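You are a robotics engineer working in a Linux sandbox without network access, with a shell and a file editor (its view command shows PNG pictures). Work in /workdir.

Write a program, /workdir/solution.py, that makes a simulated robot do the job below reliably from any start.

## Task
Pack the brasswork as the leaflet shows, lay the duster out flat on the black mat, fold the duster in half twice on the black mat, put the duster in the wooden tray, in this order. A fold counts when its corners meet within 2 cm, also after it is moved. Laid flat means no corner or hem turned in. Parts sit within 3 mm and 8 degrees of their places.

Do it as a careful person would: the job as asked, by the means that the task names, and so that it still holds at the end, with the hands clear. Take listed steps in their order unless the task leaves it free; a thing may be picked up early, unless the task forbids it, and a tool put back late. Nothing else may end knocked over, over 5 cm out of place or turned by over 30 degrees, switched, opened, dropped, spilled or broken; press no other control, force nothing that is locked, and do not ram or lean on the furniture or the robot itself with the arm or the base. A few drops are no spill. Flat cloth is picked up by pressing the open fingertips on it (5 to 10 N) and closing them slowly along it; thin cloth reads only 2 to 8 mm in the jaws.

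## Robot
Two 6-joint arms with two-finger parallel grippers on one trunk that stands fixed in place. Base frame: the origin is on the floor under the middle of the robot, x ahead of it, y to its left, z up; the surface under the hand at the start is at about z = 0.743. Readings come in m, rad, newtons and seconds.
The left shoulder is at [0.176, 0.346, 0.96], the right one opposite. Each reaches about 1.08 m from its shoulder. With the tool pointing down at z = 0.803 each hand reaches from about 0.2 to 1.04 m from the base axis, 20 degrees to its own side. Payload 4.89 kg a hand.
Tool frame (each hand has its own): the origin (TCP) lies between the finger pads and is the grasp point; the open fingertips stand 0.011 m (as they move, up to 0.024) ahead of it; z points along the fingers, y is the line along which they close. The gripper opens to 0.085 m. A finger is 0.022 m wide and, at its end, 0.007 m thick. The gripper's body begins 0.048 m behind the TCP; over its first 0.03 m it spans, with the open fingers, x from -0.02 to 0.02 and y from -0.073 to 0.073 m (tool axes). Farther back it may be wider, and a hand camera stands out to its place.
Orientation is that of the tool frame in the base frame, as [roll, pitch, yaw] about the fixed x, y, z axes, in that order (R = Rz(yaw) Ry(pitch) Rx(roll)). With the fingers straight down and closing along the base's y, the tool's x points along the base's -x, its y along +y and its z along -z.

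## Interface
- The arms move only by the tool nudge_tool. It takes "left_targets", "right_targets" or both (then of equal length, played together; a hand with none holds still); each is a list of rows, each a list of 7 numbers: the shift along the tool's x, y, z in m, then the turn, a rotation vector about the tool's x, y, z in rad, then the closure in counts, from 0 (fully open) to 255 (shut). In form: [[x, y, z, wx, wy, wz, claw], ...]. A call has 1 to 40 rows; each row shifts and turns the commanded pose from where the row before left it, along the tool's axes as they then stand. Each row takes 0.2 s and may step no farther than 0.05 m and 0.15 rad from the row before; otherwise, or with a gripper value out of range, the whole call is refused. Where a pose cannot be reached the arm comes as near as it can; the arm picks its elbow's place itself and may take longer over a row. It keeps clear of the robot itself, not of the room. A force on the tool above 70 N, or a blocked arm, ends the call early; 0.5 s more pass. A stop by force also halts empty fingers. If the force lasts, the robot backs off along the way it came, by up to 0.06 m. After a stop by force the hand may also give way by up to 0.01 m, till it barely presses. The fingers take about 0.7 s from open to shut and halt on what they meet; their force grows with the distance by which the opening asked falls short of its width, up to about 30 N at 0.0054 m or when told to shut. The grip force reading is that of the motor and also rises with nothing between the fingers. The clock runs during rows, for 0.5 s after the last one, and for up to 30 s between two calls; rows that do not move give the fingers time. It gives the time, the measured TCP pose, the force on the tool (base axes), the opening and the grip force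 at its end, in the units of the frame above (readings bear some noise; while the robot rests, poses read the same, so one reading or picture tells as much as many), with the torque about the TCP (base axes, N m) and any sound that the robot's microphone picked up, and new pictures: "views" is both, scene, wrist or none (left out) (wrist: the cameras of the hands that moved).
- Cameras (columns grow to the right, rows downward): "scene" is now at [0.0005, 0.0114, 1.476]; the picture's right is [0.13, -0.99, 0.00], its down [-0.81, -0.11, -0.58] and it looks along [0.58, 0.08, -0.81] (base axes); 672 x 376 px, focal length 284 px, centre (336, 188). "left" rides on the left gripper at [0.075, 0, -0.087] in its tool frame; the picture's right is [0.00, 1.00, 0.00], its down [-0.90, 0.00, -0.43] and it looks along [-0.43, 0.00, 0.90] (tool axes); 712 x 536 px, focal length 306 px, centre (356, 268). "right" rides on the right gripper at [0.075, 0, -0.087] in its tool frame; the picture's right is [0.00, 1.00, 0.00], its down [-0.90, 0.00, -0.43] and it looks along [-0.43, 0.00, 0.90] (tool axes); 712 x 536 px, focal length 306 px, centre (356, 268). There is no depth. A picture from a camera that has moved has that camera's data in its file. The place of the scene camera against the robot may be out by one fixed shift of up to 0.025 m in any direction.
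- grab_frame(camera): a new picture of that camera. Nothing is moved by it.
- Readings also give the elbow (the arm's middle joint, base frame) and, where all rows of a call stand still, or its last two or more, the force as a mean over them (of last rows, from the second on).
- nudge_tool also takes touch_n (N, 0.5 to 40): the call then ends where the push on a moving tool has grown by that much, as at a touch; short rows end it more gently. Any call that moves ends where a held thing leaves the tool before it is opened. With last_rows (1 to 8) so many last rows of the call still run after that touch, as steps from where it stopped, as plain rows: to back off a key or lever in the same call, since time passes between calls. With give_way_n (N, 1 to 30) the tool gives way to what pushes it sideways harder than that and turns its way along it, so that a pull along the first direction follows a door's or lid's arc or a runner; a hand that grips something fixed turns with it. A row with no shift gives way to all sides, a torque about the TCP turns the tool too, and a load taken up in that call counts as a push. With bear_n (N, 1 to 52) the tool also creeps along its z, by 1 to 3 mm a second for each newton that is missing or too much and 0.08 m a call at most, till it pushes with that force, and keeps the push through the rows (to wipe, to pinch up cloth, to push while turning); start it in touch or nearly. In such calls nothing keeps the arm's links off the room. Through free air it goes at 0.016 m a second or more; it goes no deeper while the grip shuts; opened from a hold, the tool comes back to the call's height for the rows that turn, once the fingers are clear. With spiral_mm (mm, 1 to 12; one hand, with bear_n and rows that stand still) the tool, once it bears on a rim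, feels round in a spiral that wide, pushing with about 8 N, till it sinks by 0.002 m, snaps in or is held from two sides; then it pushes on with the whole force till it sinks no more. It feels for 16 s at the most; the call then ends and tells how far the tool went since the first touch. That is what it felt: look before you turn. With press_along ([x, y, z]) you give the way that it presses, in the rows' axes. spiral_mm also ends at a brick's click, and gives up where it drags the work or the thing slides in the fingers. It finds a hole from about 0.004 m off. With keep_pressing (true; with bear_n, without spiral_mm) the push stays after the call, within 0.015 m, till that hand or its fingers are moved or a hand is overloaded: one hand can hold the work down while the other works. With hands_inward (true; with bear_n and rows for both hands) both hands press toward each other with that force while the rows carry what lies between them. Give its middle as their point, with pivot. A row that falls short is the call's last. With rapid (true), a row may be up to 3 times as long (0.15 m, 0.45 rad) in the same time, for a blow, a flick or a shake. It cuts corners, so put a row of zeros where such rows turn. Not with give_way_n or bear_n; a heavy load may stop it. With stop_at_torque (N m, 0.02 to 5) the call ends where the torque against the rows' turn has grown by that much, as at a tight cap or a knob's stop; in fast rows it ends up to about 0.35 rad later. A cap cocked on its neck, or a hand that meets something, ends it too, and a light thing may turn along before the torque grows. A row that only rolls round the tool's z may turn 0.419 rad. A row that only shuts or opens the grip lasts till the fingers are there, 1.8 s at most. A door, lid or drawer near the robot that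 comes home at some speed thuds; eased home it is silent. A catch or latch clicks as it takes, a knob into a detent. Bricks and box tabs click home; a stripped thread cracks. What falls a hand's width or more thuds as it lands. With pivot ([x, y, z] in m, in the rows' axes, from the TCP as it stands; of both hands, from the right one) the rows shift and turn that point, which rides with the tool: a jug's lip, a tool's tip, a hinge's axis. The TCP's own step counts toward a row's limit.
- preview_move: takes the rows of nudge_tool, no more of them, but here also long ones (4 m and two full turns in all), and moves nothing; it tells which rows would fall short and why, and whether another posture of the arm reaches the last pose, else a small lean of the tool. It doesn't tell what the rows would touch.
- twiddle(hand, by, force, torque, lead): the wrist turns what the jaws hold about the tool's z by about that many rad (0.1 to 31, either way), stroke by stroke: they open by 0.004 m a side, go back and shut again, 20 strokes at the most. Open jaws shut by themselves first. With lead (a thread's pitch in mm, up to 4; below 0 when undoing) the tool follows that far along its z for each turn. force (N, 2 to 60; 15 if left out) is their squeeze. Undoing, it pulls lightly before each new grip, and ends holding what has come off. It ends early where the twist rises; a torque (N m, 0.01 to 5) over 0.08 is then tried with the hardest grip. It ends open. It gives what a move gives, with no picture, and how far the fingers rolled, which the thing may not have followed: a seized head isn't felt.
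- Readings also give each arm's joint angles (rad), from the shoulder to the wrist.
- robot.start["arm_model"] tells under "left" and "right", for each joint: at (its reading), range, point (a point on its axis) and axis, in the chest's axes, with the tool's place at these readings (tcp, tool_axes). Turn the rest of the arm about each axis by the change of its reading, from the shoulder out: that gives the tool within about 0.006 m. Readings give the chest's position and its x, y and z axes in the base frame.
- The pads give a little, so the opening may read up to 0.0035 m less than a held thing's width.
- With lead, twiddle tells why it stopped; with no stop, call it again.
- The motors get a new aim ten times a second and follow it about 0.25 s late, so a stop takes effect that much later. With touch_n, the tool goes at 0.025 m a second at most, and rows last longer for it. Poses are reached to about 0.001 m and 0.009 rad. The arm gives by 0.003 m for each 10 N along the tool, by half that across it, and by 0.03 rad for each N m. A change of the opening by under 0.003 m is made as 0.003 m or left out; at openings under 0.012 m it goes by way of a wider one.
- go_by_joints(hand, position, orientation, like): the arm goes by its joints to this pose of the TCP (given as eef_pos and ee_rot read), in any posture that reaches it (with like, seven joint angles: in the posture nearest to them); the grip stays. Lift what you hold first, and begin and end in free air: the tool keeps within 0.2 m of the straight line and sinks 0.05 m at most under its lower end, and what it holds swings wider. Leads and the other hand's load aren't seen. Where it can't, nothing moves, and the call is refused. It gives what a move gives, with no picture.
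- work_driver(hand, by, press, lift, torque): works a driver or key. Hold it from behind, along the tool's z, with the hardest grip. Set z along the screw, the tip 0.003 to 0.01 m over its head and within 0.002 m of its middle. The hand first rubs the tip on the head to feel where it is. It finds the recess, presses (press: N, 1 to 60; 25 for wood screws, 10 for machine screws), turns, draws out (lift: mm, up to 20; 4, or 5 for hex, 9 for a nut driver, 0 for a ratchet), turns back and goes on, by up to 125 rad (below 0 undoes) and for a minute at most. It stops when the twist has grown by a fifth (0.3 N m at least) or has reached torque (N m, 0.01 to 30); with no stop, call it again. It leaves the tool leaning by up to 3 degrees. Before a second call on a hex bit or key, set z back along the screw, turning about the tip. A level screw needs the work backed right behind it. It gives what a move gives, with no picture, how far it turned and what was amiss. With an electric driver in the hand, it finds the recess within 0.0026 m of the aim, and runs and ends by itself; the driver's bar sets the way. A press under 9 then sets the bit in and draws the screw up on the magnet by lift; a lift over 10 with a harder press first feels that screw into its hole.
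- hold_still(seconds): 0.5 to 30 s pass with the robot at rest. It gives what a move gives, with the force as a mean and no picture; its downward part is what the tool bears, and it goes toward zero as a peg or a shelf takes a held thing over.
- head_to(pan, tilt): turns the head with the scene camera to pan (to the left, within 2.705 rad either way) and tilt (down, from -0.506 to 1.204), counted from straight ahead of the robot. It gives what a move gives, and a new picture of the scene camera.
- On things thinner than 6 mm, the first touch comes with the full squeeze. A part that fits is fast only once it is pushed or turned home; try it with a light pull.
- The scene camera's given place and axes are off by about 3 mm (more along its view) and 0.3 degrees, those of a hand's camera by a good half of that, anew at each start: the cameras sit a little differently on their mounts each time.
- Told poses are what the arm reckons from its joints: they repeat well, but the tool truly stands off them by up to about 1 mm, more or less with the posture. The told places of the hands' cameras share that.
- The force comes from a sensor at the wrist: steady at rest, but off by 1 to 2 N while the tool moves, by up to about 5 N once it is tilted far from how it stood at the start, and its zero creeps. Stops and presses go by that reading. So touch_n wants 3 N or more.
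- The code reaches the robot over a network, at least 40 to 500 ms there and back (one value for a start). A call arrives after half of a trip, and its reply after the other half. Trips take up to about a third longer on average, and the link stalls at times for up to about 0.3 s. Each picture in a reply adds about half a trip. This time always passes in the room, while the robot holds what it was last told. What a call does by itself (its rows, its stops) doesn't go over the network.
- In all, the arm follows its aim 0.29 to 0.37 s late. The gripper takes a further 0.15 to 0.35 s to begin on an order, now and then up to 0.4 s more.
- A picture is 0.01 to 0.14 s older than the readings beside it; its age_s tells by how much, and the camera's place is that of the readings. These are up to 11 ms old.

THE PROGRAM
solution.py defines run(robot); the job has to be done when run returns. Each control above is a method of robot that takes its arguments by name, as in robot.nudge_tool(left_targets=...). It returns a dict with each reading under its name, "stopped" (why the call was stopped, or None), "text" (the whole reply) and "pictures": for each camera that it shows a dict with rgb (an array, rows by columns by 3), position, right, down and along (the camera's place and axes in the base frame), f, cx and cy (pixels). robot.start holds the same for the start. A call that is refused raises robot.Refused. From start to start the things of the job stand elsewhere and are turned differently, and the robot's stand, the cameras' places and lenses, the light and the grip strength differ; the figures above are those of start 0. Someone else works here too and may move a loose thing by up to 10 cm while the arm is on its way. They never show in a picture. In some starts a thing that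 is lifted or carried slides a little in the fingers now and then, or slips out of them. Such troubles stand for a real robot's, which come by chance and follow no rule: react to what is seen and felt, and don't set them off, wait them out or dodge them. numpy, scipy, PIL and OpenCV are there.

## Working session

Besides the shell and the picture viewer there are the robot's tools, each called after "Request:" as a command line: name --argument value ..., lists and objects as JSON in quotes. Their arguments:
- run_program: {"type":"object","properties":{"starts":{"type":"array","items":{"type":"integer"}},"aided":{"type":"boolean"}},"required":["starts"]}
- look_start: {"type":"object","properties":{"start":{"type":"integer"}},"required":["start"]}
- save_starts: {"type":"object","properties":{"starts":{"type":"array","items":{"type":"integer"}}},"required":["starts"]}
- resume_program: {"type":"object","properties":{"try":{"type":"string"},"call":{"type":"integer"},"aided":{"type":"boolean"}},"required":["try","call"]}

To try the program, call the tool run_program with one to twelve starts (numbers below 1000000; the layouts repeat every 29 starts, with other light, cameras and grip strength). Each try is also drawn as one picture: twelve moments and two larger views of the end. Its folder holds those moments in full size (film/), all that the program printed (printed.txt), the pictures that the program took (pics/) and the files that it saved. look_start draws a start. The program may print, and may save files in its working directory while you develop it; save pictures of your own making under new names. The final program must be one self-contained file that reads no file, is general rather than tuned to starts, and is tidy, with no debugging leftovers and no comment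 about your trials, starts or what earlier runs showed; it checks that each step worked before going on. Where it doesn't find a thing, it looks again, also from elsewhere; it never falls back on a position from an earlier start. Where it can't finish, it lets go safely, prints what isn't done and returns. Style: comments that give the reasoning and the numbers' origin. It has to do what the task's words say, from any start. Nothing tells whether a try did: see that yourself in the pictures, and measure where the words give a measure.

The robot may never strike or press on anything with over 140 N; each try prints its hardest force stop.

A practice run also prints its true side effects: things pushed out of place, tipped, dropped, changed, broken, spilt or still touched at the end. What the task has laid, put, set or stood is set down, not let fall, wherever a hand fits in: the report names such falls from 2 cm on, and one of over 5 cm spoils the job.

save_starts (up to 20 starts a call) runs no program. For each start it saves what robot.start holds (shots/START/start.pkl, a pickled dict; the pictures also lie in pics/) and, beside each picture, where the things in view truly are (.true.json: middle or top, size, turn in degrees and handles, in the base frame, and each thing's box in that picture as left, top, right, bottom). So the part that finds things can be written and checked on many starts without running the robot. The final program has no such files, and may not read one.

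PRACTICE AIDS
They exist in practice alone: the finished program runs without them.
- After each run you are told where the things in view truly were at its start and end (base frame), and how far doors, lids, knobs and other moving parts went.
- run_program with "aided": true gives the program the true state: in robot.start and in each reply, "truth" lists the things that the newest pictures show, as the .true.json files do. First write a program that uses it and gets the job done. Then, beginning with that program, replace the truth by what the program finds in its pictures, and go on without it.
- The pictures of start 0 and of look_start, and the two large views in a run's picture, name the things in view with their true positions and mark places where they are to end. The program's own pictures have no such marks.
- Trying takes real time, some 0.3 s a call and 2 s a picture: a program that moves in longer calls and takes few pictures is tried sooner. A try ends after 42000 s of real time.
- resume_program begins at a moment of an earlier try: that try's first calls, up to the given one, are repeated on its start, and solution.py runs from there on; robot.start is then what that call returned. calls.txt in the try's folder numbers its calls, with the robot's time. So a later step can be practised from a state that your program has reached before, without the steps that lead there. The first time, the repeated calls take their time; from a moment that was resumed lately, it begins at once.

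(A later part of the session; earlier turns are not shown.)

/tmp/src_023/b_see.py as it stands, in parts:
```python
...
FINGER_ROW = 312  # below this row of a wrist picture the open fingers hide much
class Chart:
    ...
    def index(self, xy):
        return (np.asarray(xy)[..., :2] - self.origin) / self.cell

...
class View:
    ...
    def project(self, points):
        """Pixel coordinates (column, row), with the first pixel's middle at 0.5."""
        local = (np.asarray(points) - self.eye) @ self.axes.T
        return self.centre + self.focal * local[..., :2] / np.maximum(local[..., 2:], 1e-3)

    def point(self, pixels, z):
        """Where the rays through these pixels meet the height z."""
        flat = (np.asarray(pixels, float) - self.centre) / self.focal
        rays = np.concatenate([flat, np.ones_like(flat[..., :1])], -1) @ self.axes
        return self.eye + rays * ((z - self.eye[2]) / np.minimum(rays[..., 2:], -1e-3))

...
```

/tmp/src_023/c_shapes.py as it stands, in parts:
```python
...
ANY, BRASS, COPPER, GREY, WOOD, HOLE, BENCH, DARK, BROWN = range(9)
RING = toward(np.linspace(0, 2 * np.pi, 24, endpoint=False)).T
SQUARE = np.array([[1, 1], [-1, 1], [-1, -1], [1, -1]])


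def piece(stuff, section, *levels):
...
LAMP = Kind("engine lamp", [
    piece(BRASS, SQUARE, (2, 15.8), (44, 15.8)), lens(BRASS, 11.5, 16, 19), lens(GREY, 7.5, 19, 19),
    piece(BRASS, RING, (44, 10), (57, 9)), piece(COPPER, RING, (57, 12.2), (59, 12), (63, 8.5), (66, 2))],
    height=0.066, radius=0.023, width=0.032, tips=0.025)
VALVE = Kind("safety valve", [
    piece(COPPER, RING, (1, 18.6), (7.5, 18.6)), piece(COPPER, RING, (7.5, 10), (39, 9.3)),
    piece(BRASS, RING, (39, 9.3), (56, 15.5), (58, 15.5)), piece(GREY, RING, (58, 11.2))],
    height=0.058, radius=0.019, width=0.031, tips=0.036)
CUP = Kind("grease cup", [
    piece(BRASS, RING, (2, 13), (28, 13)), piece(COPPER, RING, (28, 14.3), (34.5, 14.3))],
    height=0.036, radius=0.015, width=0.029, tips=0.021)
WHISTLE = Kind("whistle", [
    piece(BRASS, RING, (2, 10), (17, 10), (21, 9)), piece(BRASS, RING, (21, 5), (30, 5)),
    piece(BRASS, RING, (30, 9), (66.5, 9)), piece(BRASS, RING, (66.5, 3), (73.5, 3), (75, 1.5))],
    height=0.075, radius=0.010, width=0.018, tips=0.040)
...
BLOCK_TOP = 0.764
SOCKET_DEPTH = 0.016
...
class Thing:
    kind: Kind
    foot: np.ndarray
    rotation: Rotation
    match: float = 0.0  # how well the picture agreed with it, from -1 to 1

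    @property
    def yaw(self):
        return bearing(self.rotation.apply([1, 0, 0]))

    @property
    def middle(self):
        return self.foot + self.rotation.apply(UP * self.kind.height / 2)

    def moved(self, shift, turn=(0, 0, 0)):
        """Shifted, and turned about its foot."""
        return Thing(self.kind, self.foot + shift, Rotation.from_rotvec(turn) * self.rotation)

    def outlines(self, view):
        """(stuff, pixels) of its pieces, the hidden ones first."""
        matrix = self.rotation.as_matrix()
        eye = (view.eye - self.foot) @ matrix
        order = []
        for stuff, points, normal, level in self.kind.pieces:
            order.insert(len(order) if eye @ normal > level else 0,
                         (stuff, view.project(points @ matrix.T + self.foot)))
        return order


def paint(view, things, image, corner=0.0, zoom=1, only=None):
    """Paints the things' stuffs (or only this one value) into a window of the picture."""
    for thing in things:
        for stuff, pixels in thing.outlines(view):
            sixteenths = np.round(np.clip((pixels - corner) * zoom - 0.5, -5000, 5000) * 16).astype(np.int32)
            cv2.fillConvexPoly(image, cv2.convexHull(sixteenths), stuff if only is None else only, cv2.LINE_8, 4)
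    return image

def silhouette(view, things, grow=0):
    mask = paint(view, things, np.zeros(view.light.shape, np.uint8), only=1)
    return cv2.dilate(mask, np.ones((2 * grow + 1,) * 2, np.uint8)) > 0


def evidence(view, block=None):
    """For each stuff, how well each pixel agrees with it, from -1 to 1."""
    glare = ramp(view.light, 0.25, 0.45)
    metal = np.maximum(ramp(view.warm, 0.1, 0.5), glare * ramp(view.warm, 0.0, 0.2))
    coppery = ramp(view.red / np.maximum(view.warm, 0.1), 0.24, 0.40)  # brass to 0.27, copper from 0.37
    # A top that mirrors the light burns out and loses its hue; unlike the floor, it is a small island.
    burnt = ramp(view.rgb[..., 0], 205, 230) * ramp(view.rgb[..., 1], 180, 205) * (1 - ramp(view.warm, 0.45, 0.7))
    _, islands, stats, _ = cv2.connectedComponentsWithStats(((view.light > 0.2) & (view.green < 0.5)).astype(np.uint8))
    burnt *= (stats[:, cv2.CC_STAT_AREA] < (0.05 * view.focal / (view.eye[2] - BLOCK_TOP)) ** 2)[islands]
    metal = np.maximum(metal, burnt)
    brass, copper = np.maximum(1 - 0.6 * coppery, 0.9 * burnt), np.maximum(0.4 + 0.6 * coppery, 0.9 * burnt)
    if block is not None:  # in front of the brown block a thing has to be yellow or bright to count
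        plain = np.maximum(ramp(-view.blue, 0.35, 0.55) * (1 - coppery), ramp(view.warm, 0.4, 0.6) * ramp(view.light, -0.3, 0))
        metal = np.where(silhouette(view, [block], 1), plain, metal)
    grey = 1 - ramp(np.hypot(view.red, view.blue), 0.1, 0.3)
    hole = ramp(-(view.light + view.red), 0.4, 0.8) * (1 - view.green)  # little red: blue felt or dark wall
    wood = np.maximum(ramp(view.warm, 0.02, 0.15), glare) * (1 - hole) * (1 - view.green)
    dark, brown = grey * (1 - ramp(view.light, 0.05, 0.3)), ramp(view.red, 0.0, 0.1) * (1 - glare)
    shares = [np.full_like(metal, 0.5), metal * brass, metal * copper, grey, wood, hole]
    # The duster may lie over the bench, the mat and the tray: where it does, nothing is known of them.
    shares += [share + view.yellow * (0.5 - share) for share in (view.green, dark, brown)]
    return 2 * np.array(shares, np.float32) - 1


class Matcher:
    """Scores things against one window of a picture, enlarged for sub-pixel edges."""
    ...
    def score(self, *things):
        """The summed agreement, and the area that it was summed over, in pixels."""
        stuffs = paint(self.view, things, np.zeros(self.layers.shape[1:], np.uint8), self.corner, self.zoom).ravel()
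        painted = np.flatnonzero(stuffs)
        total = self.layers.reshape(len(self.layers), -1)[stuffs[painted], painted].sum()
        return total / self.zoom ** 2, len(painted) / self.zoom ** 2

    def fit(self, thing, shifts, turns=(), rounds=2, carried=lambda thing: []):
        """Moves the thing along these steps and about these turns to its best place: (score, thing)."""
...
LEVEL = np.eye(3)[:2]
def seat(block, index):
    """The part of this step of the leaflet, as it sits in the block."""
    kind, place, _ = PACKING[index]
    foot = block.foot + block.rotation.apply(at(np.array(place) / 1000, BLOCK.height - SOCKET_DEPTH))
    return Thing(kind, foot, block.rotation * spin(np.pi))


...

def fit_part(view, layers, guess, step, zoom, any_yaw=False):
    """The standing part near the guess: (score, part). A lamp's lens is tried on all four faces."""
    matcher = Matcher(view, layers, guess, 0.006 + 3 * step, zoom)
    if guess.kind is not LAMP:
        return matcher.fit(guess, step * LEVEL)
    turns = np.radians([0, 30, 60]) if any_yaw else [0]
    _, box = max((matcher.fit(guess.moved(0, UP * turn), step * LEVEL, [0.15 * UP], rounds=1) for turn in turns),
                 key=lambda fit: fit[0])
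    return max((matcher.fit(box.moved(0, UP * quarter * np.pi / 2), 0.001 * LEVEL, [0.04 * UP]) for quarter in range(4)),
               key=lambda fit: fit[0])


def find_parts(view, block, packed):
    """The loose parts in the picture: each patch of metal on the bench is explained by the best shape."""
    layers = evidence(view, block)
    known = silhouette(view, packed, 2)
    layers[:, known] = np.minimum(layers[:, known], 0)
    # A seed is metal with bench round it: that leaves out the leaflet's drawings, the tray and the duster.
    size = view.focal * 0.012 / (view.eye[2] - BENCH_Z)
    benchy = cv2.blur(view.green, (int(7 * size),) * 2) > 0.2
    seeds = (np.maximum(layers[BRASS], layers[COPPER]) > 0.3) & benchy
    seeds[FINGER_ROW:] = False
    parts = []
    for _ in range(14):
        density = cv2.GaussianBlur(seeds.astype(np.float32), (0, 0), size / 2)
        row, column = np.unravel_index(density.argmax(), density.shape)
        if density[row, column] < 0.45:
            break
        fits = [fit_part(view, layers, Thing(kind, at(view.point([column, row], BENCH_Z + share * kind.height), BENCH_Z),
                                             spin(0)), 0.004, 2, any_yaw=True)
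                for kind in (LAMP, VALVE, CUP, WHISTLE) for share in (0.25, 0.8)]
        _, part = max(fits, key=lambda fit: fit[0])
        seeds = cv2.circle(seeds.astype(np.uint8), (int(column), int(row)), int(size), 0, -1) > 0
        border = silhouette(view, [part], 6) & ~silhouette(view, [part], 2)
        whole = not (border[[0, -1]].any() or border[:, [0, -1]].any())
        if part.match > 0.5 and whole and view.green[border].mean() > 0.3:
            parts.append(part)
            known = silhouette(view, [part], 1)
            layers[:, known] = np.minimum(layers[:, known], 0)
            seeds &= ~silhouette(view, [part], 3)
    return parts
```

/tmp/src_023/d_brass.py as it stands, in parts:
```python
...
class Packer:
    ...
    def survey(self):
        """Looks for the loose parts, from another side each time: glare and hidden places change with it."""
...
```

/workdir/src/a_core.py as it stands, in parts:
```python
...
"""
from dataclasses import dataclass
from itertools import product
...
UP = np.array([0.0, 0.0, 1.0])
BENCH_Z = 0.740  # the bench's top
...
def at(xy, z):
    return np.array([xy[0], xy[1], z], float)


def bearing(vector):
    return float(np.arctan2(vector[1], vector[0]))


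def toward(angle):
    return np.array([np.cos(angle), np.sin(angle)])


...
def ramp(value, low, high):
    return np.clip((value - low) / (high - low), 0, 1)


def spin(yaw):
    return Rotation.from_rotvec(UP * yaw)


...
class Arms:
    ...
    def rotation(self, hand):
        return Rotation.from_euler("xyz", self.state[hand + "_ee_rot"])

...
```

View /tmp/a.png

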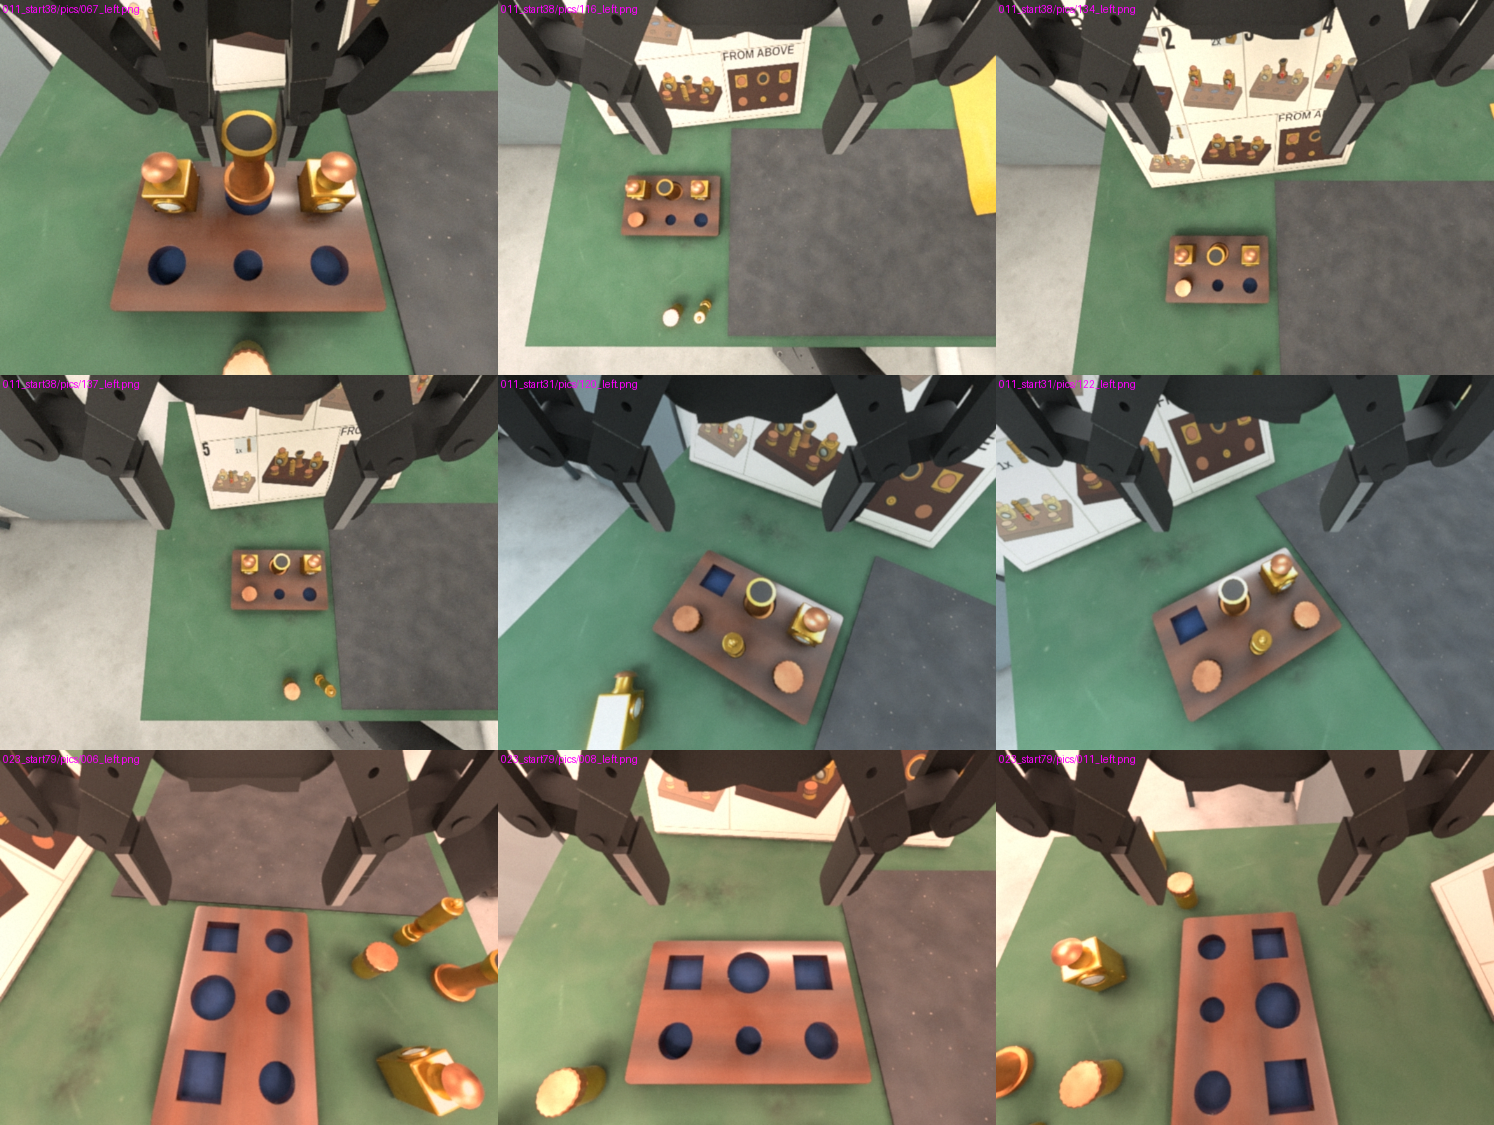

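```bash
cd /workdir; cp -r src /tmp/src_025; python - <<'E'
import re
p='src/c_shapes.py'; s=open(p).read()
s=s.replace('''    match: float = 0.0  # how well the picture agreed with it, from -1 to 1

    @property
    def yaw(self):
        return bearing(self.rotation.apply([1, 0, 0]))

    @property
    def middle(self):
        return self.foot + self.rotation.apply(UP * self.kind.height / 2)

    def moved(self, shift, turn=(0, 0, 0)):
        """Shifted, and turned about its foot."""
        return Thing(self.kind, self.foot + shift, Rotation.from_rotvec(turn) * self.rotation)
''','''    match: float = 0.0  # how well the picture agreed with it, from -1 to 1
    sunk: float = 0.0   # how much of it a socket hides

    @classmethod
    def about(cls, kind, middle, rotation):
        return cls(kind, middle - rotation.apply(UP * kind.height / 2), rotation)

    @property
    def yaw(self):
        return bearing(self.rotation.apply([1, 0, 0]))

    @property
    def axis(self):
        return self.rotation.apply(UP)

    @property
    def posture(self):
        return round(self.axis[2])

    @property
    def middle(self):
        return self.foot + self.axis * self.kind.height / 2

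    @property
    def ground(self):
        """The height of what it rests on."""
        return self.middle[2] - (self.kind.width if self.posture == LYING else self.kind.height) / 2

    def moved(self, shift, turn=(0, 0, 0)):
        """Shifted, and turned about its middle."""
        return replace(self.about(self.kind, self.middle + shift, Rotation.from_rotvec(turn) * self.rotation), sunk=self.sunk)
''')
s=s.replace("(stuff, view.project(points @ matrix.T + self.foot)))","(stuff, view.project(np.maximum(points, [-1, -1, self.sunk]) @ matrix.T + self.foot)))")
s=s.replace('''SQUARE = np.array([[1, 1], [-1, 1], [-1, -1], [1, -1]])
''','''SQUARE = np.array([[1, 1], [-1, 1], [-1, -1], [1, -1]])
UPRIGHT, LYING, UPTURNED = 1, 0, -1
''')
s=s.replace('''    hole = ramp(-(view.light + view.red), 0.4, 0.8) * (1 - view.green)  # little red: blue felt or dark wall
''','''    # A socket shows its blue felt, or its dark wall.
    hole = np.maximum(ramp(-view.warm, 0.1, 0.3), ramp(-(view.light + view.red), 0.4, 0.8)) * (1 - view.green)
''')
s=s.replace('''    return Thing(kind, foot, block.rotation * spin(np.pi))
''','''    return Thing(kind, foot, block.rotation * spin(np.pi), sunk=SOCKET_DEPTH)
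''')
s=s.replace("ramp(view.warm, 0.4, 0.6) * ramp(view.light, -0.3, 0))\n        metal = np.where(silhouette(view, [block], 1), plain, metal)",
 "ramp(view.warm, 0.4, 0.6) * ramp(view.light, -0.3, 0))\n        metal = np.where(silhouette(view, [block], 1), np.maximum(plain, burnt), metal)")
i=s.index('def fit_part')
s=s[:i]+'''def fit_part(view, layers, guess, step, zoom, any_yaw=False):
    """The part near the guess and in its posture: (score, part). A lamp's lens is tried on all four faces."""
    matcher = Matcher(view, layers, guess, 0.008 + 3 * step, zoom)
    if guess.kind is not LAMP:
        return matcher.fit(guess, step * LEVEL, [0.15 * UP] if guess.posture == LYING else [])
    turns = np.radians([0, 30, 60]) if any_yaw else [0]
    _, box = max((matcher.fit(guess.moved(0, UP * turn), step * LEVEL, [0.15 * UP], rounds=1) for turn in turns),
                 key=lambda fit: fit[0])
    return max((matcher.fit(box.moved(0, box.axis * quarter * np.pi / 2), 0.001 * LEVEL, [0.04 * UP]) for quarter in range(4)),
               key=lambda fit: fit[0])


def lying(kind, xy, ground, direction):
    return Thing.about(kind, at(xy, ground + kind.width / 2), spin(direction) * Rotation.from_euler("y", np.pi / 2))


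def explain(view, layers, pixel, ground):
    """The part, in any posture, that best explains the metal round this pixel. ground(xy) is the height
    of the bench, the mat or the block there."""
    fits = []
    for kind in (LAMP, VALVE, CUP, WHISTLE):
        for share in (0.25, 0.8):
            level = ground(view.point(pixel, BLOCK_TOP + 0.01)[:2])
            middle = at(view.point(pixel, level + share * kind.height), level + kind.height / 2)
            # The lamp and the whistle have round heads and can't stand on them.
            for turn in (0, np.pi) if kind in (VALVE, CUP) else (0,):
                guess = Thing.about(kind, middle, Rotation.from_euler("x", turn))
                fits.append(fit_part(view, layers, guess, 0.004, 2, any_yaw=True))
        xy = view.point(pixel, level + kind.width / 2)[:2]
        guesses = [lying(kind, xy + along * kind.height * toward(direction), level, direction)
                   for direction in np.radians(np.arange(0, 360, 20)) for along in (-0.25, 0, 0.25)]
        matcher = Matcher(view, layers, guesses[1], kind.height, 1)
        guesses.sort(key=lambda guess: -matcher.score(guess)[0])
        reverse = next(guess for guess in guesses if guess.axis @ guesses[0].axis < -0.7)
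        fits += [fit_part(view, layers, guess, 0.003, 2) for guess in (guesses[0], reverse)]
    # Parts seldom fall over, so another posture than upright has to explain clearly more.
    _, part = max(fits, key=lambda fit: fit[0] * (1 if fit[1].posture == UPRIGHT else FALLEN_ODDS))
    level = ground(part.middle[:2])
    return fit_part(view, layers, part.moved((level - part.ground) / (part.middle - view.eye)[2] * (part.middle - view.eye)), 0.002, 3)[1]


FALLEN_ODDS = 0.85


def find_parts(view, block, mat, packed, ground):
    """The loose parts in the picture: each patch of metal is explained by the best shape."""
    layers = evidence(view, block)
    known = silhouette(view, packed, 2)
    layers[:, known] = np.minimum(layers[:, known], 0)
    # A seed is a small patch of metal amid the bench, the mat or the block: that leaves out
    # the leaflet's drawings, the tray and the duster.
    size = view.focal * 0.012 / (view.eye[2] - BENCH_Z)
    metal = np.maximum(layers[BRASS], layers[COPPER]) > 0.3
    bare = np.maximum(view.green, silhouette(view, [block, mat]) & ~metal)
    duster = cv2.dilate((cv2.blur(view.yellow, (int(5 * size),) * 2) > 0.9).astype(np.uint8), np.ones((int(10 * size),) * 2))
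    seeds = metal & (cv2.blur(bare, (int(7 * size),) * 2) > 0.2) & (duster == 0)
    seeds[FINGER_ROW:] = False
    parts = []
    for _ in range(14):
        density = cv2.GaussianBlur(seeds.astype(np.float32), (0, 0), size / 2)
        row, column = np.unravel_index(density.argmax(), density.shape)
        if density[row, column] < 0.45:
            break
        part = explain(view, layers, [column, row], ground)
        seeds = cv2.circle(seeds.astype(np.uint8), (int(column), int(row)), int(size), 0, -1) > 0
        border = silhouette(view, [part], 6) & ~silhouette(view, [part], 2)
        whole = not (border[[0, -1]].any() or border[:, [0, -1]].any())
        if part.match > 0.5 and whole and bare[border].mean() > 0.4:
            parts.append(part)
            known = silhouette(view, [part], 1)
            layers[:, known] = np.minimum(layers[:, known], 0)
            seeds &= ~silhouette(view, [part], 3)
    return parts
'''
open(p,'w').write(s)
p='src/a_core.py'; s=open(p).read()
s=s.replace("from dataclasses import dataclass","from dataclasses import dataclass, replace")
open(p,'w').write(s)
E
cat dev/p1.py | head -50; python -c "
import pickle
d=pickle.load(open('runs/010_start30/survey.pkl','rb')); print([ (t['name'],t.get('centre'),t.get('yaw'),t.get('tilt'),t.get('size')) for t in d['truth']])"; ls runs/010_start30/*.pkl | tr '\n' ' '
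```

```text
import sys,pickle,glob,numpy as np,cv2
from scipy.optimize import minimize
from PIL import Image
np.set_printoptions(suppress=True,precision=3,linewidth=200)
BRASS,COPPER,DARK,GLASS=1,2,3,4
def proj(c,P):
    D=np.asarray(P,float)-c['position']; z=D@c['along']
    return np.stack([c['cx']+c['f']*(D@c['right'])/z, c['cy']+c['f']*(D@c['down'])/z],-1)
A=np.linspace(0,2*np.pi,24,endpoint=False); CIR=np.c_[np.cos(A),np.sin(A)]
def frus(*zr): return np.vstack([np.c_[CIR*r,np.full(24,z)] for z,r in zip(zr[::2],zr[1::2])])/1000
def box(h,w=16): return np.array([[x,y,z] for x in(-w,w) for y in(-w,w) for z in(0,h)])/1000
def lens(x0,x1,z,r): return np.vstack([np.c_[np.full(24,x),CIR*r+[0,z]] for x in (x0,x1)])/1000
P0={'engine lamp':[46,16,9.5,57,12,63,8.5,31,11.5,8.5,19],'safety valve':[19,7,15,22,10,46,15,11.5,56],'grease cup':[13,27,14.3,36],'whistle':[10,14,8.5,21,5,29,9,66,3.5]}
def model(k,p):
    if k=='engine lamp': return [(BRASS,box(p[0],p[1])),(BRASS,frus(p[0],p[2],p[3],p[2]-1)),(COPPER,frus(p[3],p[4],p[3]+2,p[4]-.3,p[5],p[6],66,2))],[(BRASS,lens(16,p[10],p[7],p[8])),(GLASS,lens(p[10],p[10],p[7],p[9]))]
    if k=='safety valve': return [(COPPER,frus(0,p[0],p[1],p[0])),(COPPER,frus(p[1],p[2],p[3],p[4])),(COPPER,frus(p[3],p[4],p[5],p[4])),(BRASS,frus(p[5],p[4],p[8],p[6],58,p[6])),(DARK,frus(58,p[7]))],[]
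    if k=='grease cup': return [(BRASS,frus(0,p[0],p[1],p[0])),(COPPER,frus(p[1],p[2],p[3],p[2]))],[]
    return [(BRASS,frus(0,p[0],p[1],p[0])),(BRASS,frus(p[1],p[2],p[3],p[2])),(BRASS,frus(p[3],p[4],p[5],p[4])),(BRASS,frus(p[5],p[6],p[7],p[6])),(BRASS,frus(p[7],p[8],73.5,p[8],75,1.5))],[]
def render(c,mod,xy,yaw,org,S,shape):
    R=np.array([[np.cos(yaw),-np.sin(yaw),0],[np.sin(yaw),np.cos(yaw),0],[0,0,1]]); o=np.array([*xy,0.74])
    body,ln=mod
    front=(c['position']-o)@R[:,0]>0.016
    pieces=body[:1]+ln+body[1:] if front else ln[:1]+body
    im=np.zeros(shape,np.uint8)
    for m,P in pieces:
        q=((proj(c,P@R.T+o)-org)*S-0.5)*16
        cv2.fillConvexPoly(im,cv2.convexHull(np.round(q).astype(np.int32)),m,cv2.LINE_8,4)
    return im
def chroma(rgb):
    l=np.log(rgb.astype(np.float32)+8); a=l[...,0]-l[...,1]; b=l[...,2]-l[...,1]
    g=(a<-0.2)&(b<-0.03)&(b>-0.5)&(rgb[...,1]>50)
    a0,b0,l0=np.median(a[g]),np.median(b[g]),np.median(l[...,1][g])
    return a-a0-0.38,b-b0-0.25,l[...,1]-l0,(a0,b0,np.exp(l0))
def ramp(v,lo,hi): return np.clip((v-lo)/(hi-lo),0,1)
def cases():
    for f in sorted(glob.glob('runs/010_*/part*.pkl')+glob.glob('runs/010_*/side*.pkl')):
        d=pickle.load(open(f,'rb')); c=d['pic']
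        for k in('position','right','down','along'): c[k]=np.array(c[k])
        T=[t for t in d['truth'] if t['name'] in P0]
        for t in T:
            u=proj(c,t['centre'])
            if abs(u[0]-356)<40 and 60<u[1]<290: yield f,c,t
if __name__=='__main__':
    pts={k:[] for k in range(6)}; refs=[]
    for f,c,t in cases():
        a,b,l,ref=chroma(c['rgb']); refs.append(ref)
        org=np.round(proj(c,t['centre'])).astype(int)-75; org=np.maximum(org,0); sl=np.s_[org[1]:org[1]+150,org[0]:org[0]+150]
        a,b,l=a[sl],b[sl],l[sl]
        w=cv2.resize(2*ramp(a-b,0.1,0.3)-1,None,fx=2,fy=2)
        mod=model(t['name'],P0[t['name']]); yaw=np.radians(t['yaw']-90)
[('engine lamp', [0.48, 0.574, 0.773], -112.0, 0, [0.032, 0.035, 0.066]), ('safety valve', [0.472, 0.479, 0.769], -158.0, 0, [0.038, 0.038, 0.058]), ('engine lamp', [0.632, 0.635, 0.773], 27.0, 0, [0.032, 0.035, 0.066]), ('grease cup', [0.566, 0.459, 0.758], 110.0, 0, [0.029, 0.029, 0.036]), ('whistle', [0.549, 0.4, 0.777], 80.0, 0, [0.02, 0.02, 0.075]), ('grease cup', [0.529, 0.702, 0.758], -57.0, 0, [0.029, 0.029, 0.036]), ('duster', [0.857, -0.337, 0.744], None, None, None), ('black mat', None, 90.0, None, [0.56, 0.42]), ('brass tray', None, -90.0, None, [0.24, 0.24]), ('carrying block', [0.67, 0.495, 0.752], -90.0, 0, [0.19, 0.12, 0.024]), ('wooden tray', [0.57, -0.339, 0.754], -90.0, 0, [0.25, 0.25, 0.028])]
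runs/010_start30/block0.pkl runs/010_start30/block1.pkl runs/010_start30/block2.pkl runs/010_start30/leaflet.pkl runs/010_start30/part0.pkl runs/010_start30/part1.pkl runs/010_start30/part2.pkl runs/010_start30/part3.pkl runs/010_start30/part4.pkl runs/010_start30/part5.pkl runs/010_start30/side0.pkl runs/010_start30/side1.pkl runs/010_start30/side3.pkl runs/010_start30/side4.pkl runs/010_start30/survey.pkl runs/010_start30/survey2.pkl 
```

```bash
cd /workdir; wc -l src/*.py dev/*.py; cat src/a_core.py
```

```text
   225 src/a_core.py
    81 src/b_see.py
   306 src/c_shapes.py
   250 src/d_brass.py
    60 src/e_outline.py
   450 src/f_duster.py
   147 dev/base0.py
    46 dev/cl.py
    26 dev/e1.py
     4 dev/e2.py
    27 dev/e3.py
    17 dev/e4.py
    29 dev/e5.py
     8 dev/e6.py
    34 dev/e7.py
    14 dev/geo.py
    64 dev/harness.py
    10 dev/lay.py
    17 dev/lib.py
     7 dev/logwrap.py
    50 dev/mock.py
    13 dev/mont.py
    65 dev/p1.py
    39 dev/p2.py
    12 dev/pk.py
    11 dev/pk2.py
    12 dev/rel.py
    20 dev/sheet.py
    21 dev/stat.py
    11 dev/stat2.py
     9 dev/stat3.py
    20 dev/steps.py
    18 dev/stw.py
    15 dev/t.py
    21 dev/t2.py
    10 dev/t3.py
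    20 dev/t4.py
    20 dev/t5.py
    12 dev/t6.py
    12 dev/t7.py
    21 dev/tk.py
    13 dev/trim.py
  2267 total
"""Packs the brasswork, lays the duster flat on the mat, folds it twice and puts it in the tray.

Lengths are in metres in the base frame, unless a table says millimetres. Where things stand is
found in the wrist cameras' pictures; only their shapes, colours and heights are built in.
"""
from dataclasses import dataclass, replace
from itertools import product

import cv2
import numpy as np
from scipy.optimize import minimize
from scipy.spatial.transform import Rotation

LEFT, RIGHT = "left", "right"
UP = np.array([0.0, 0.0, 1.0])
BENCH_Z = 0.740  # the bench's top
MAT_Z = 0.743    # the mat is 3 mm thick


class Trouble(Exception):
    """A step could not be done."""


def unit(vector):
    return np.asarray(vector, float) / max(np.linalg.norm(vector), 1e-12)


def at(xy, z):
    return np.array([xy[0], xy[1], z], float)


def bearing(vector):
    return float(np.arctan2(vector[1], vector[0]))


def toward(angle):
    return np.array([np.cos(angle), np.sin(angle)])


def wrap(angle, period=2 * np.pi):
    return (angle + period / 2) % period - period / 2


def ramp(value, low, high):
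    return np.clip((value - low) / (high - low), 0, 1)


def spin(yaw):
    return Rotation.from_rotvec(UP * yaw)


# ------------------------------------------------------------------------------------ the arms

FINGERS_DOWN = Rotation.from_matrix(np.diag([-1.0, 1.0, -1.0]))
FULL_GAP = 0.085
CAMERA = np.array([0.075, 0.0, -0.087])  # the wrist camera's place in the tool's frame
# From robot.start["arm_model"]: each arm swings about an upright axis, the hand hangs 0.134 m
# inward of the arm's plane, and the last joint turns 3.05 rad either way (less a margin here).
ARM_AXIS = {LEFT: np.array([0.06, 0.42]), RIGHT: np.array([0.06, -0.42])}
HAND_OFFSET = {LEFT: 0.134, RIGHT: -0.134}
SHOULDER_Z = 0.96
WRIST_RANGE = 3.0


def down(yaw=0.0, pitch=0.0):
    """Fingers down and closing along y, tipped forward by pitch, then turned by yaw."""
    return spin(yaw) * Rotation.from_euler("y", -pitch) * FINGERS_DOWN


def heading(hand, position):
    """The yaw at which the last joint is in the middle of its range."""
    reach = np.asarray(position)[:2] - ARM_AXIS[hand]
    return bearing(reach) + np.arcsin(HAND_OFFSET[hand] / max(np.linalg.norm(reach), 0.15))


def reachable_yaw(hand, position, yaw):
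    middle = heading(hand, position)
    return middle + np.clip(wrap(yaw - middle), -WRIST_RANGE, WRIST_RANGE)


def spare_reach(hand, position, rotation):
    """How far the arm is from its limits. Upper arm and forearm are 0.816 m together; from their
    end a 0.1 m link leads to the tool's axis, 0.242 m behind the TCP. With that wrist nearer than
    0.285 m to the arm's axis, a low hand folds the arm against the robot's body."""
    pointing = rotation.apply(UP)
    wrist = position - 0.242 * pointing
    forward = at(toward(heading(hand, wrist)), 0)
    end = wrist - 0.1 * unit(np.cross(pointing, np.cross(UP, forward))) - at(ARM_AXIS[hand], SHOULDER_Z)
    return min(0.816 - np.hypot(end @ forward, end[2]), np.linalg.norm(wrist[:2] - ARM_AXIS[hand]) - 0.285)


def tip_length(gap):
    """How far the fingertips stand ahead of the TCP: they swing on arcs, 11 mm open to 24 shut."""
    return float(np.interp(gap, [0.0, 0.03, 0.05, 0.07, FULL_GAP], [0.0245, 0.024, 0.022, 0.017, 0.011]))


def closure(gap):
    return float(np.clip(255 * (1 - gap / FULL_GAP), 0, 255))


def between(hand, start, end, step, turn_step):
    """Poses from start to end, one for each row, turning the way that the last joint allows."""
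    yaws, leans = [], []
    for position, rotation in (start, end):
        turn = rotation * FINGERS_DOWN.inv()
        middle = heading(hand, position)
        yaws.append(middle + wrap(2 * np.arctan2(*turn.as_quat()[2:]) - middle))
        leans.append(spin(-yaws[-1]) * turn)
    tip = (leans[0].inv() * leans[1]).as_rotvec()
    angle = abs(yaws[1] - yaws[0]) + np.linalg.norm(tip)
    rows = max(np.linalg.norm(end[0] - start[0]) / step, angle / turn_step)

    def pose(share):
        return (start[0] + share * (end[0] - start[0]),
                spin(yaws[0] + share * (yaws[1] - yaws[0])) * leans[0]
                * Rotation.from_rotvec(share * tip) * FINGERS_DOWN)
    return pose, max(1, int(np.ceil(rows)))


class Arms:
    """Moves the hands to poses of the base frame and keeps the newest readings."""

    def __init__(self, robot):
        self.robot = robot
        self.state = dict(robot.start)
        self.claw = {hand: closure(self.gap(hand)) for hand in (LEFT, RIGHT)}
        self.camera_error = {hand: np.zeros(3) for hand in (LEFT, RIGHT)}

    def position(self, hand):
        return np.array(self.state[hand + "_eef_pos"])

    def rotation(self, hand):
        return Rotation.from_euler("xyz", self.state[hand + "_ee_rot"])

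    def gap(self, hand):
        return self.state[hand + "_finger_gap"]

    def downward(self, hand):
        """Straight down, in the tool's axes."""
        return [float(v) for v in self.rotation(hand).inv().apply(-UP)]

    def send(self, rows, **options):
        """Plays {hand: rows}; returns why that was stopped, or None."""
        count = len(next(iter(rows.values())))
        for first in range(0, count, 40):
            targets = {hand + "_targets": [[float(v) for v in row] for row in own[first:first + 40]]
                       for hand, own in rows.items()}
            self.state.update(self.robot.nudge_tool(**targets, **options))
            if self.state["stopped"]:
                break
        return self.state["stopped"]

    def rows(self, routes, step, turn_step=0.14):
        """Rows for {hand: [(position, rotation or None), ...]}; the hands pass their poses together.
        A row may shift 0.05 m and turn 0.15 rad."""
        last = {hand: (self.position(hand), self.rotation(hand)) for hand in routes}
        rows = {hand: [] for hand in routes}
        for poses in zip(*routes.values()):
            legs = {hand: between(hand, last[hand], (np.asarray(p, float), last[hand][1] if r is None else r),
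                                  step, turn_step)
                    for hand, (p, r) in zip(routes, poses)}
            count = max(own for _, own in legs.values())
            for hand, (pose, _) in legs.items():
                for index in range(1, count + 1):
                    (p0, r0), last[hand] = last[hand], pose(index / count)
                    shift, turn = r0.inv().apply(last[hand][0] - p0), r0.inv() * last[hand][1]
                    rows[hand].append([*shift, *turn.as_rotvec(), self.claw[hand]])
        return rows

    def move(self, routes, step=0.045, rest=0, **options):
        """Follows the routes, then rests for so many rows; returns what went amiss, or None."""
        rows = self.rows(routes, step)
        for hand in rows:
            rows[hand] += [[0] * 6 + [self.claw[hand]]] * rest
        stopped = self.send(rows, **options)
        # A row out of reach ends the call without a stop; under bear_n the height is the robot's affair.
        axes = 2 if "bear_n" in options else 3
        short = any(np.linalg.norm((self.position(hand) - route[-1][0])[:axes]) > 0.008
                    for hand, route in routes.items())
        return stopped or ("out of reach" if short else None)

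    def can(self, routes):
        """Whether the arms could follow these routes to their ends."""
        targets = {hand + "_targets": [[float(v) for v in row] for row in own]
                   for hand, own in self.rows(routes, 0.2, 0.45).items()}
        return "fall short" not in self.robot.preview_move(**targets)["text"]

    def go(self, hand, position, rotation=None, **options):
        return self.move({hand: [(position, rotation)]}, **options)

    def shift(self, offsets, **options):
        return self.move({hand: [(self.position(hand) + offset, None)] for hand, offset in offsets.items()}, **options)

    def travel(self, hand, position, rotation, height, **options):
        """Up to the given height, across, and down to the pose."""
        here = self.position(hand)
        route = [(at(here, height), None)] if here[2] < height - 0.003 else []
        route.append((at(position, max(height, position[2])), rotation))
        if position[2] < height:
            route.append((position, rotation))
        return self.move({hand: route}, **options)

    def withdraw(self, goals, height):
        """Up to the given height and on to {hand: pose}. Where a hand is hemmed in by the other arm
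        or by the body, it first steps to its own side or forward."""
        for forward, aside in ((0, 0), (0, 0.05), (0.06, 0), (0.06, 0.1), (-0.05, 0.05)):
            routes = {}
            for hand, goal in goals.items():
                first = self.position(hand) + [forward, aside * np.sign(ARM_AXIS[hand][1]), 0.02 * bool(forward or aside)]
                routes[hand] = [(first, None), (at(first, max(first[2], height)), None), goal]
            if self.can(routes):
                return self.move(routes, rest=2)
        return "out of reach"

    def grip(self, hands, gap, rows=1, **options):
        """Sets the opening; over several rows it changes evenly."""
        plan = {hand: [[0] * 6 + [claw] for claw in np.linspace(self.claw[hand], closure(gap), rows + 1)[1:]]
                for hand in hands}
        self.claw.update({hand: closure(gap) for hand in hands})
        return self.send(plan, **options)

    def look(self, hand):
        picture = self.robot.grab_frame(camera=hand)["pictures"][hand]
        return View(picture, self.rotation(hand).apply(self.camera_error[hand]))
```

```bash
cd /workdir; cat src/b_see.py
```

```text
# --------------------------------------------------------------------------------- the pictures

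FINGER_ROW = 312  # below this row of a wrist picture the open fingers hide much


class Chart:
    """A level square grid about a point; rows run along x and columns along y."""

    def __init__(self, centre, half, cell):
        self.cell = cell
        self.size = 2 * int(half / cell) + 1
        self.origin = np.asarray(centre, float)[:2] - self.size // 2 * cell

    def place(self, row_column):
        return self.origin + np.asarray(row_column) * self.cell

    def index(self, xy):
        return (np.asarray(xy)[..., :2] - self.origin) / self.cell

    def points(self, z):
        xy = self.place(np.moveaxis(np.indices((self.size, self.size)), 0, -1))
        return np.dstack([xy, np.full(xy.shape[:2], z)])


class View:
    """A picture with its camera, and its colours as logarithms, which shade changes little."""

    BENCH_TINT = (-0.30, -0.20)  # log(R/G) and log(B/G) of the green bench under white light

    def __init__(self, picture, correction=0.0):
        self.rgb = picture["rgb"]
        self.eye = np.array(picture["position"]) + correction
        self.axes = np.array([picture["right"], picture["down"], picture["along"]], float)
        self.focal = picture["f"]
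        self.centre = np.array([picture["cx"], picture["cy"]], float)
        red, green, blue = np.moveaxis(np.log(self.rgb.astype(np.float32) + 8), -1, 0)
        self.red, self.blue, self.light = red - green, blue - green, green - np.log(140, dtype=np.float32)
        # The bench serves as the grey card against the camera's colour cast and exposure.
        bench = (self.red < -0.2) & (self.blue < -0.03) & (self.blue > -0.5) & (self.rgb[..., 1] > 50)
        if bench.sum() > 2000:
            self.red += self.BENCH_TINT[0] - np.median(self.red[bench])
            self.blue += self.BENCH_TINT[1] - np.median(self.blue[bench])
            self.light -= np.median(self.light[bench])
        self.warm = self.red - self.blue  # bench -0.1, grey 0, wood 0.3, copper 0.65, brass 0.5 to 1.5
        self.green = ramp(-self.red, 0.12, 0.22) * ramp(-self.blue, -0.05, 0.08) * (1 - ramp(self.warm, 0.1, 0.3))
        self.yellow = ramp(-self.blue, 0.3, 0.5) * ramp(self.red, -0.15, -0.05)

    def project(self, points):
        """Pixel coordinates (column, row), with the first pixel's middle at 0.5."""
        local = (np.asarray(points) - self.eye) @ self.axes.T
        return self.centre + self.focal * local[..., :2] / np.maximum(local[..., 2:], 1e-3)

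    def point(self, pixels, z):
        """Where the rays through these pixels meet the height z."""
        flat = (np.asarray(pixels, float) - self.centre) / self.focal
        rays = np.concatenate([flat, np.ones_like(flat[..., :1])], -1) @ self.axes
        return self.eye + rays * ((z - self.eye[2]) / np.minimum(rays[..., 2:], -1e-3))

    def shows(self, points):
        """Whether all these points are in the picture and clear of the wide open fingers."""
        column, row = self.project(points).T
        aside = np.abs(column - self.centre[0])
        return bool(np.all((row > 2) & (aside < self.centre[0] - 3) & (row < np.where(aside < 98, 460, FINGER_ROW))))

    def sample(self, image, points, outside=0.0):
        """The image's values at a two-dimensional array of points."""
        pixels = (self.project(points) - 0.5).astype(np.float32)
        return cv2.remap(image.astype(np.float32), pixels[..., 0], pixels[..., 1], cv2.INTER_LINEAR,
                         borderMode=cv2.BORDER_CONSTANT, borderValue=outside)


def search(cost, start, steps, rounds=2):
    """Nelder-Mead from start, begun anew with smaller steps so that it doesn't stall on pixel edges."""
    best, steps = np.zeros(len(start)), np.asarray(steps, float)
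    for size in 0.3 ** np.arange(rounds):
        simplex = best + size * np.vstack([np.zeros(len(start)), np.eye(len(start))])
        best = minimize(lambda v: cost(start + v * steps), best, method="Nelder-Mead",
                        options={"initial_simplex": simplex, "xatol": 0.15 * size, "fatol": np.inf}).x
    return start + best * steps
```

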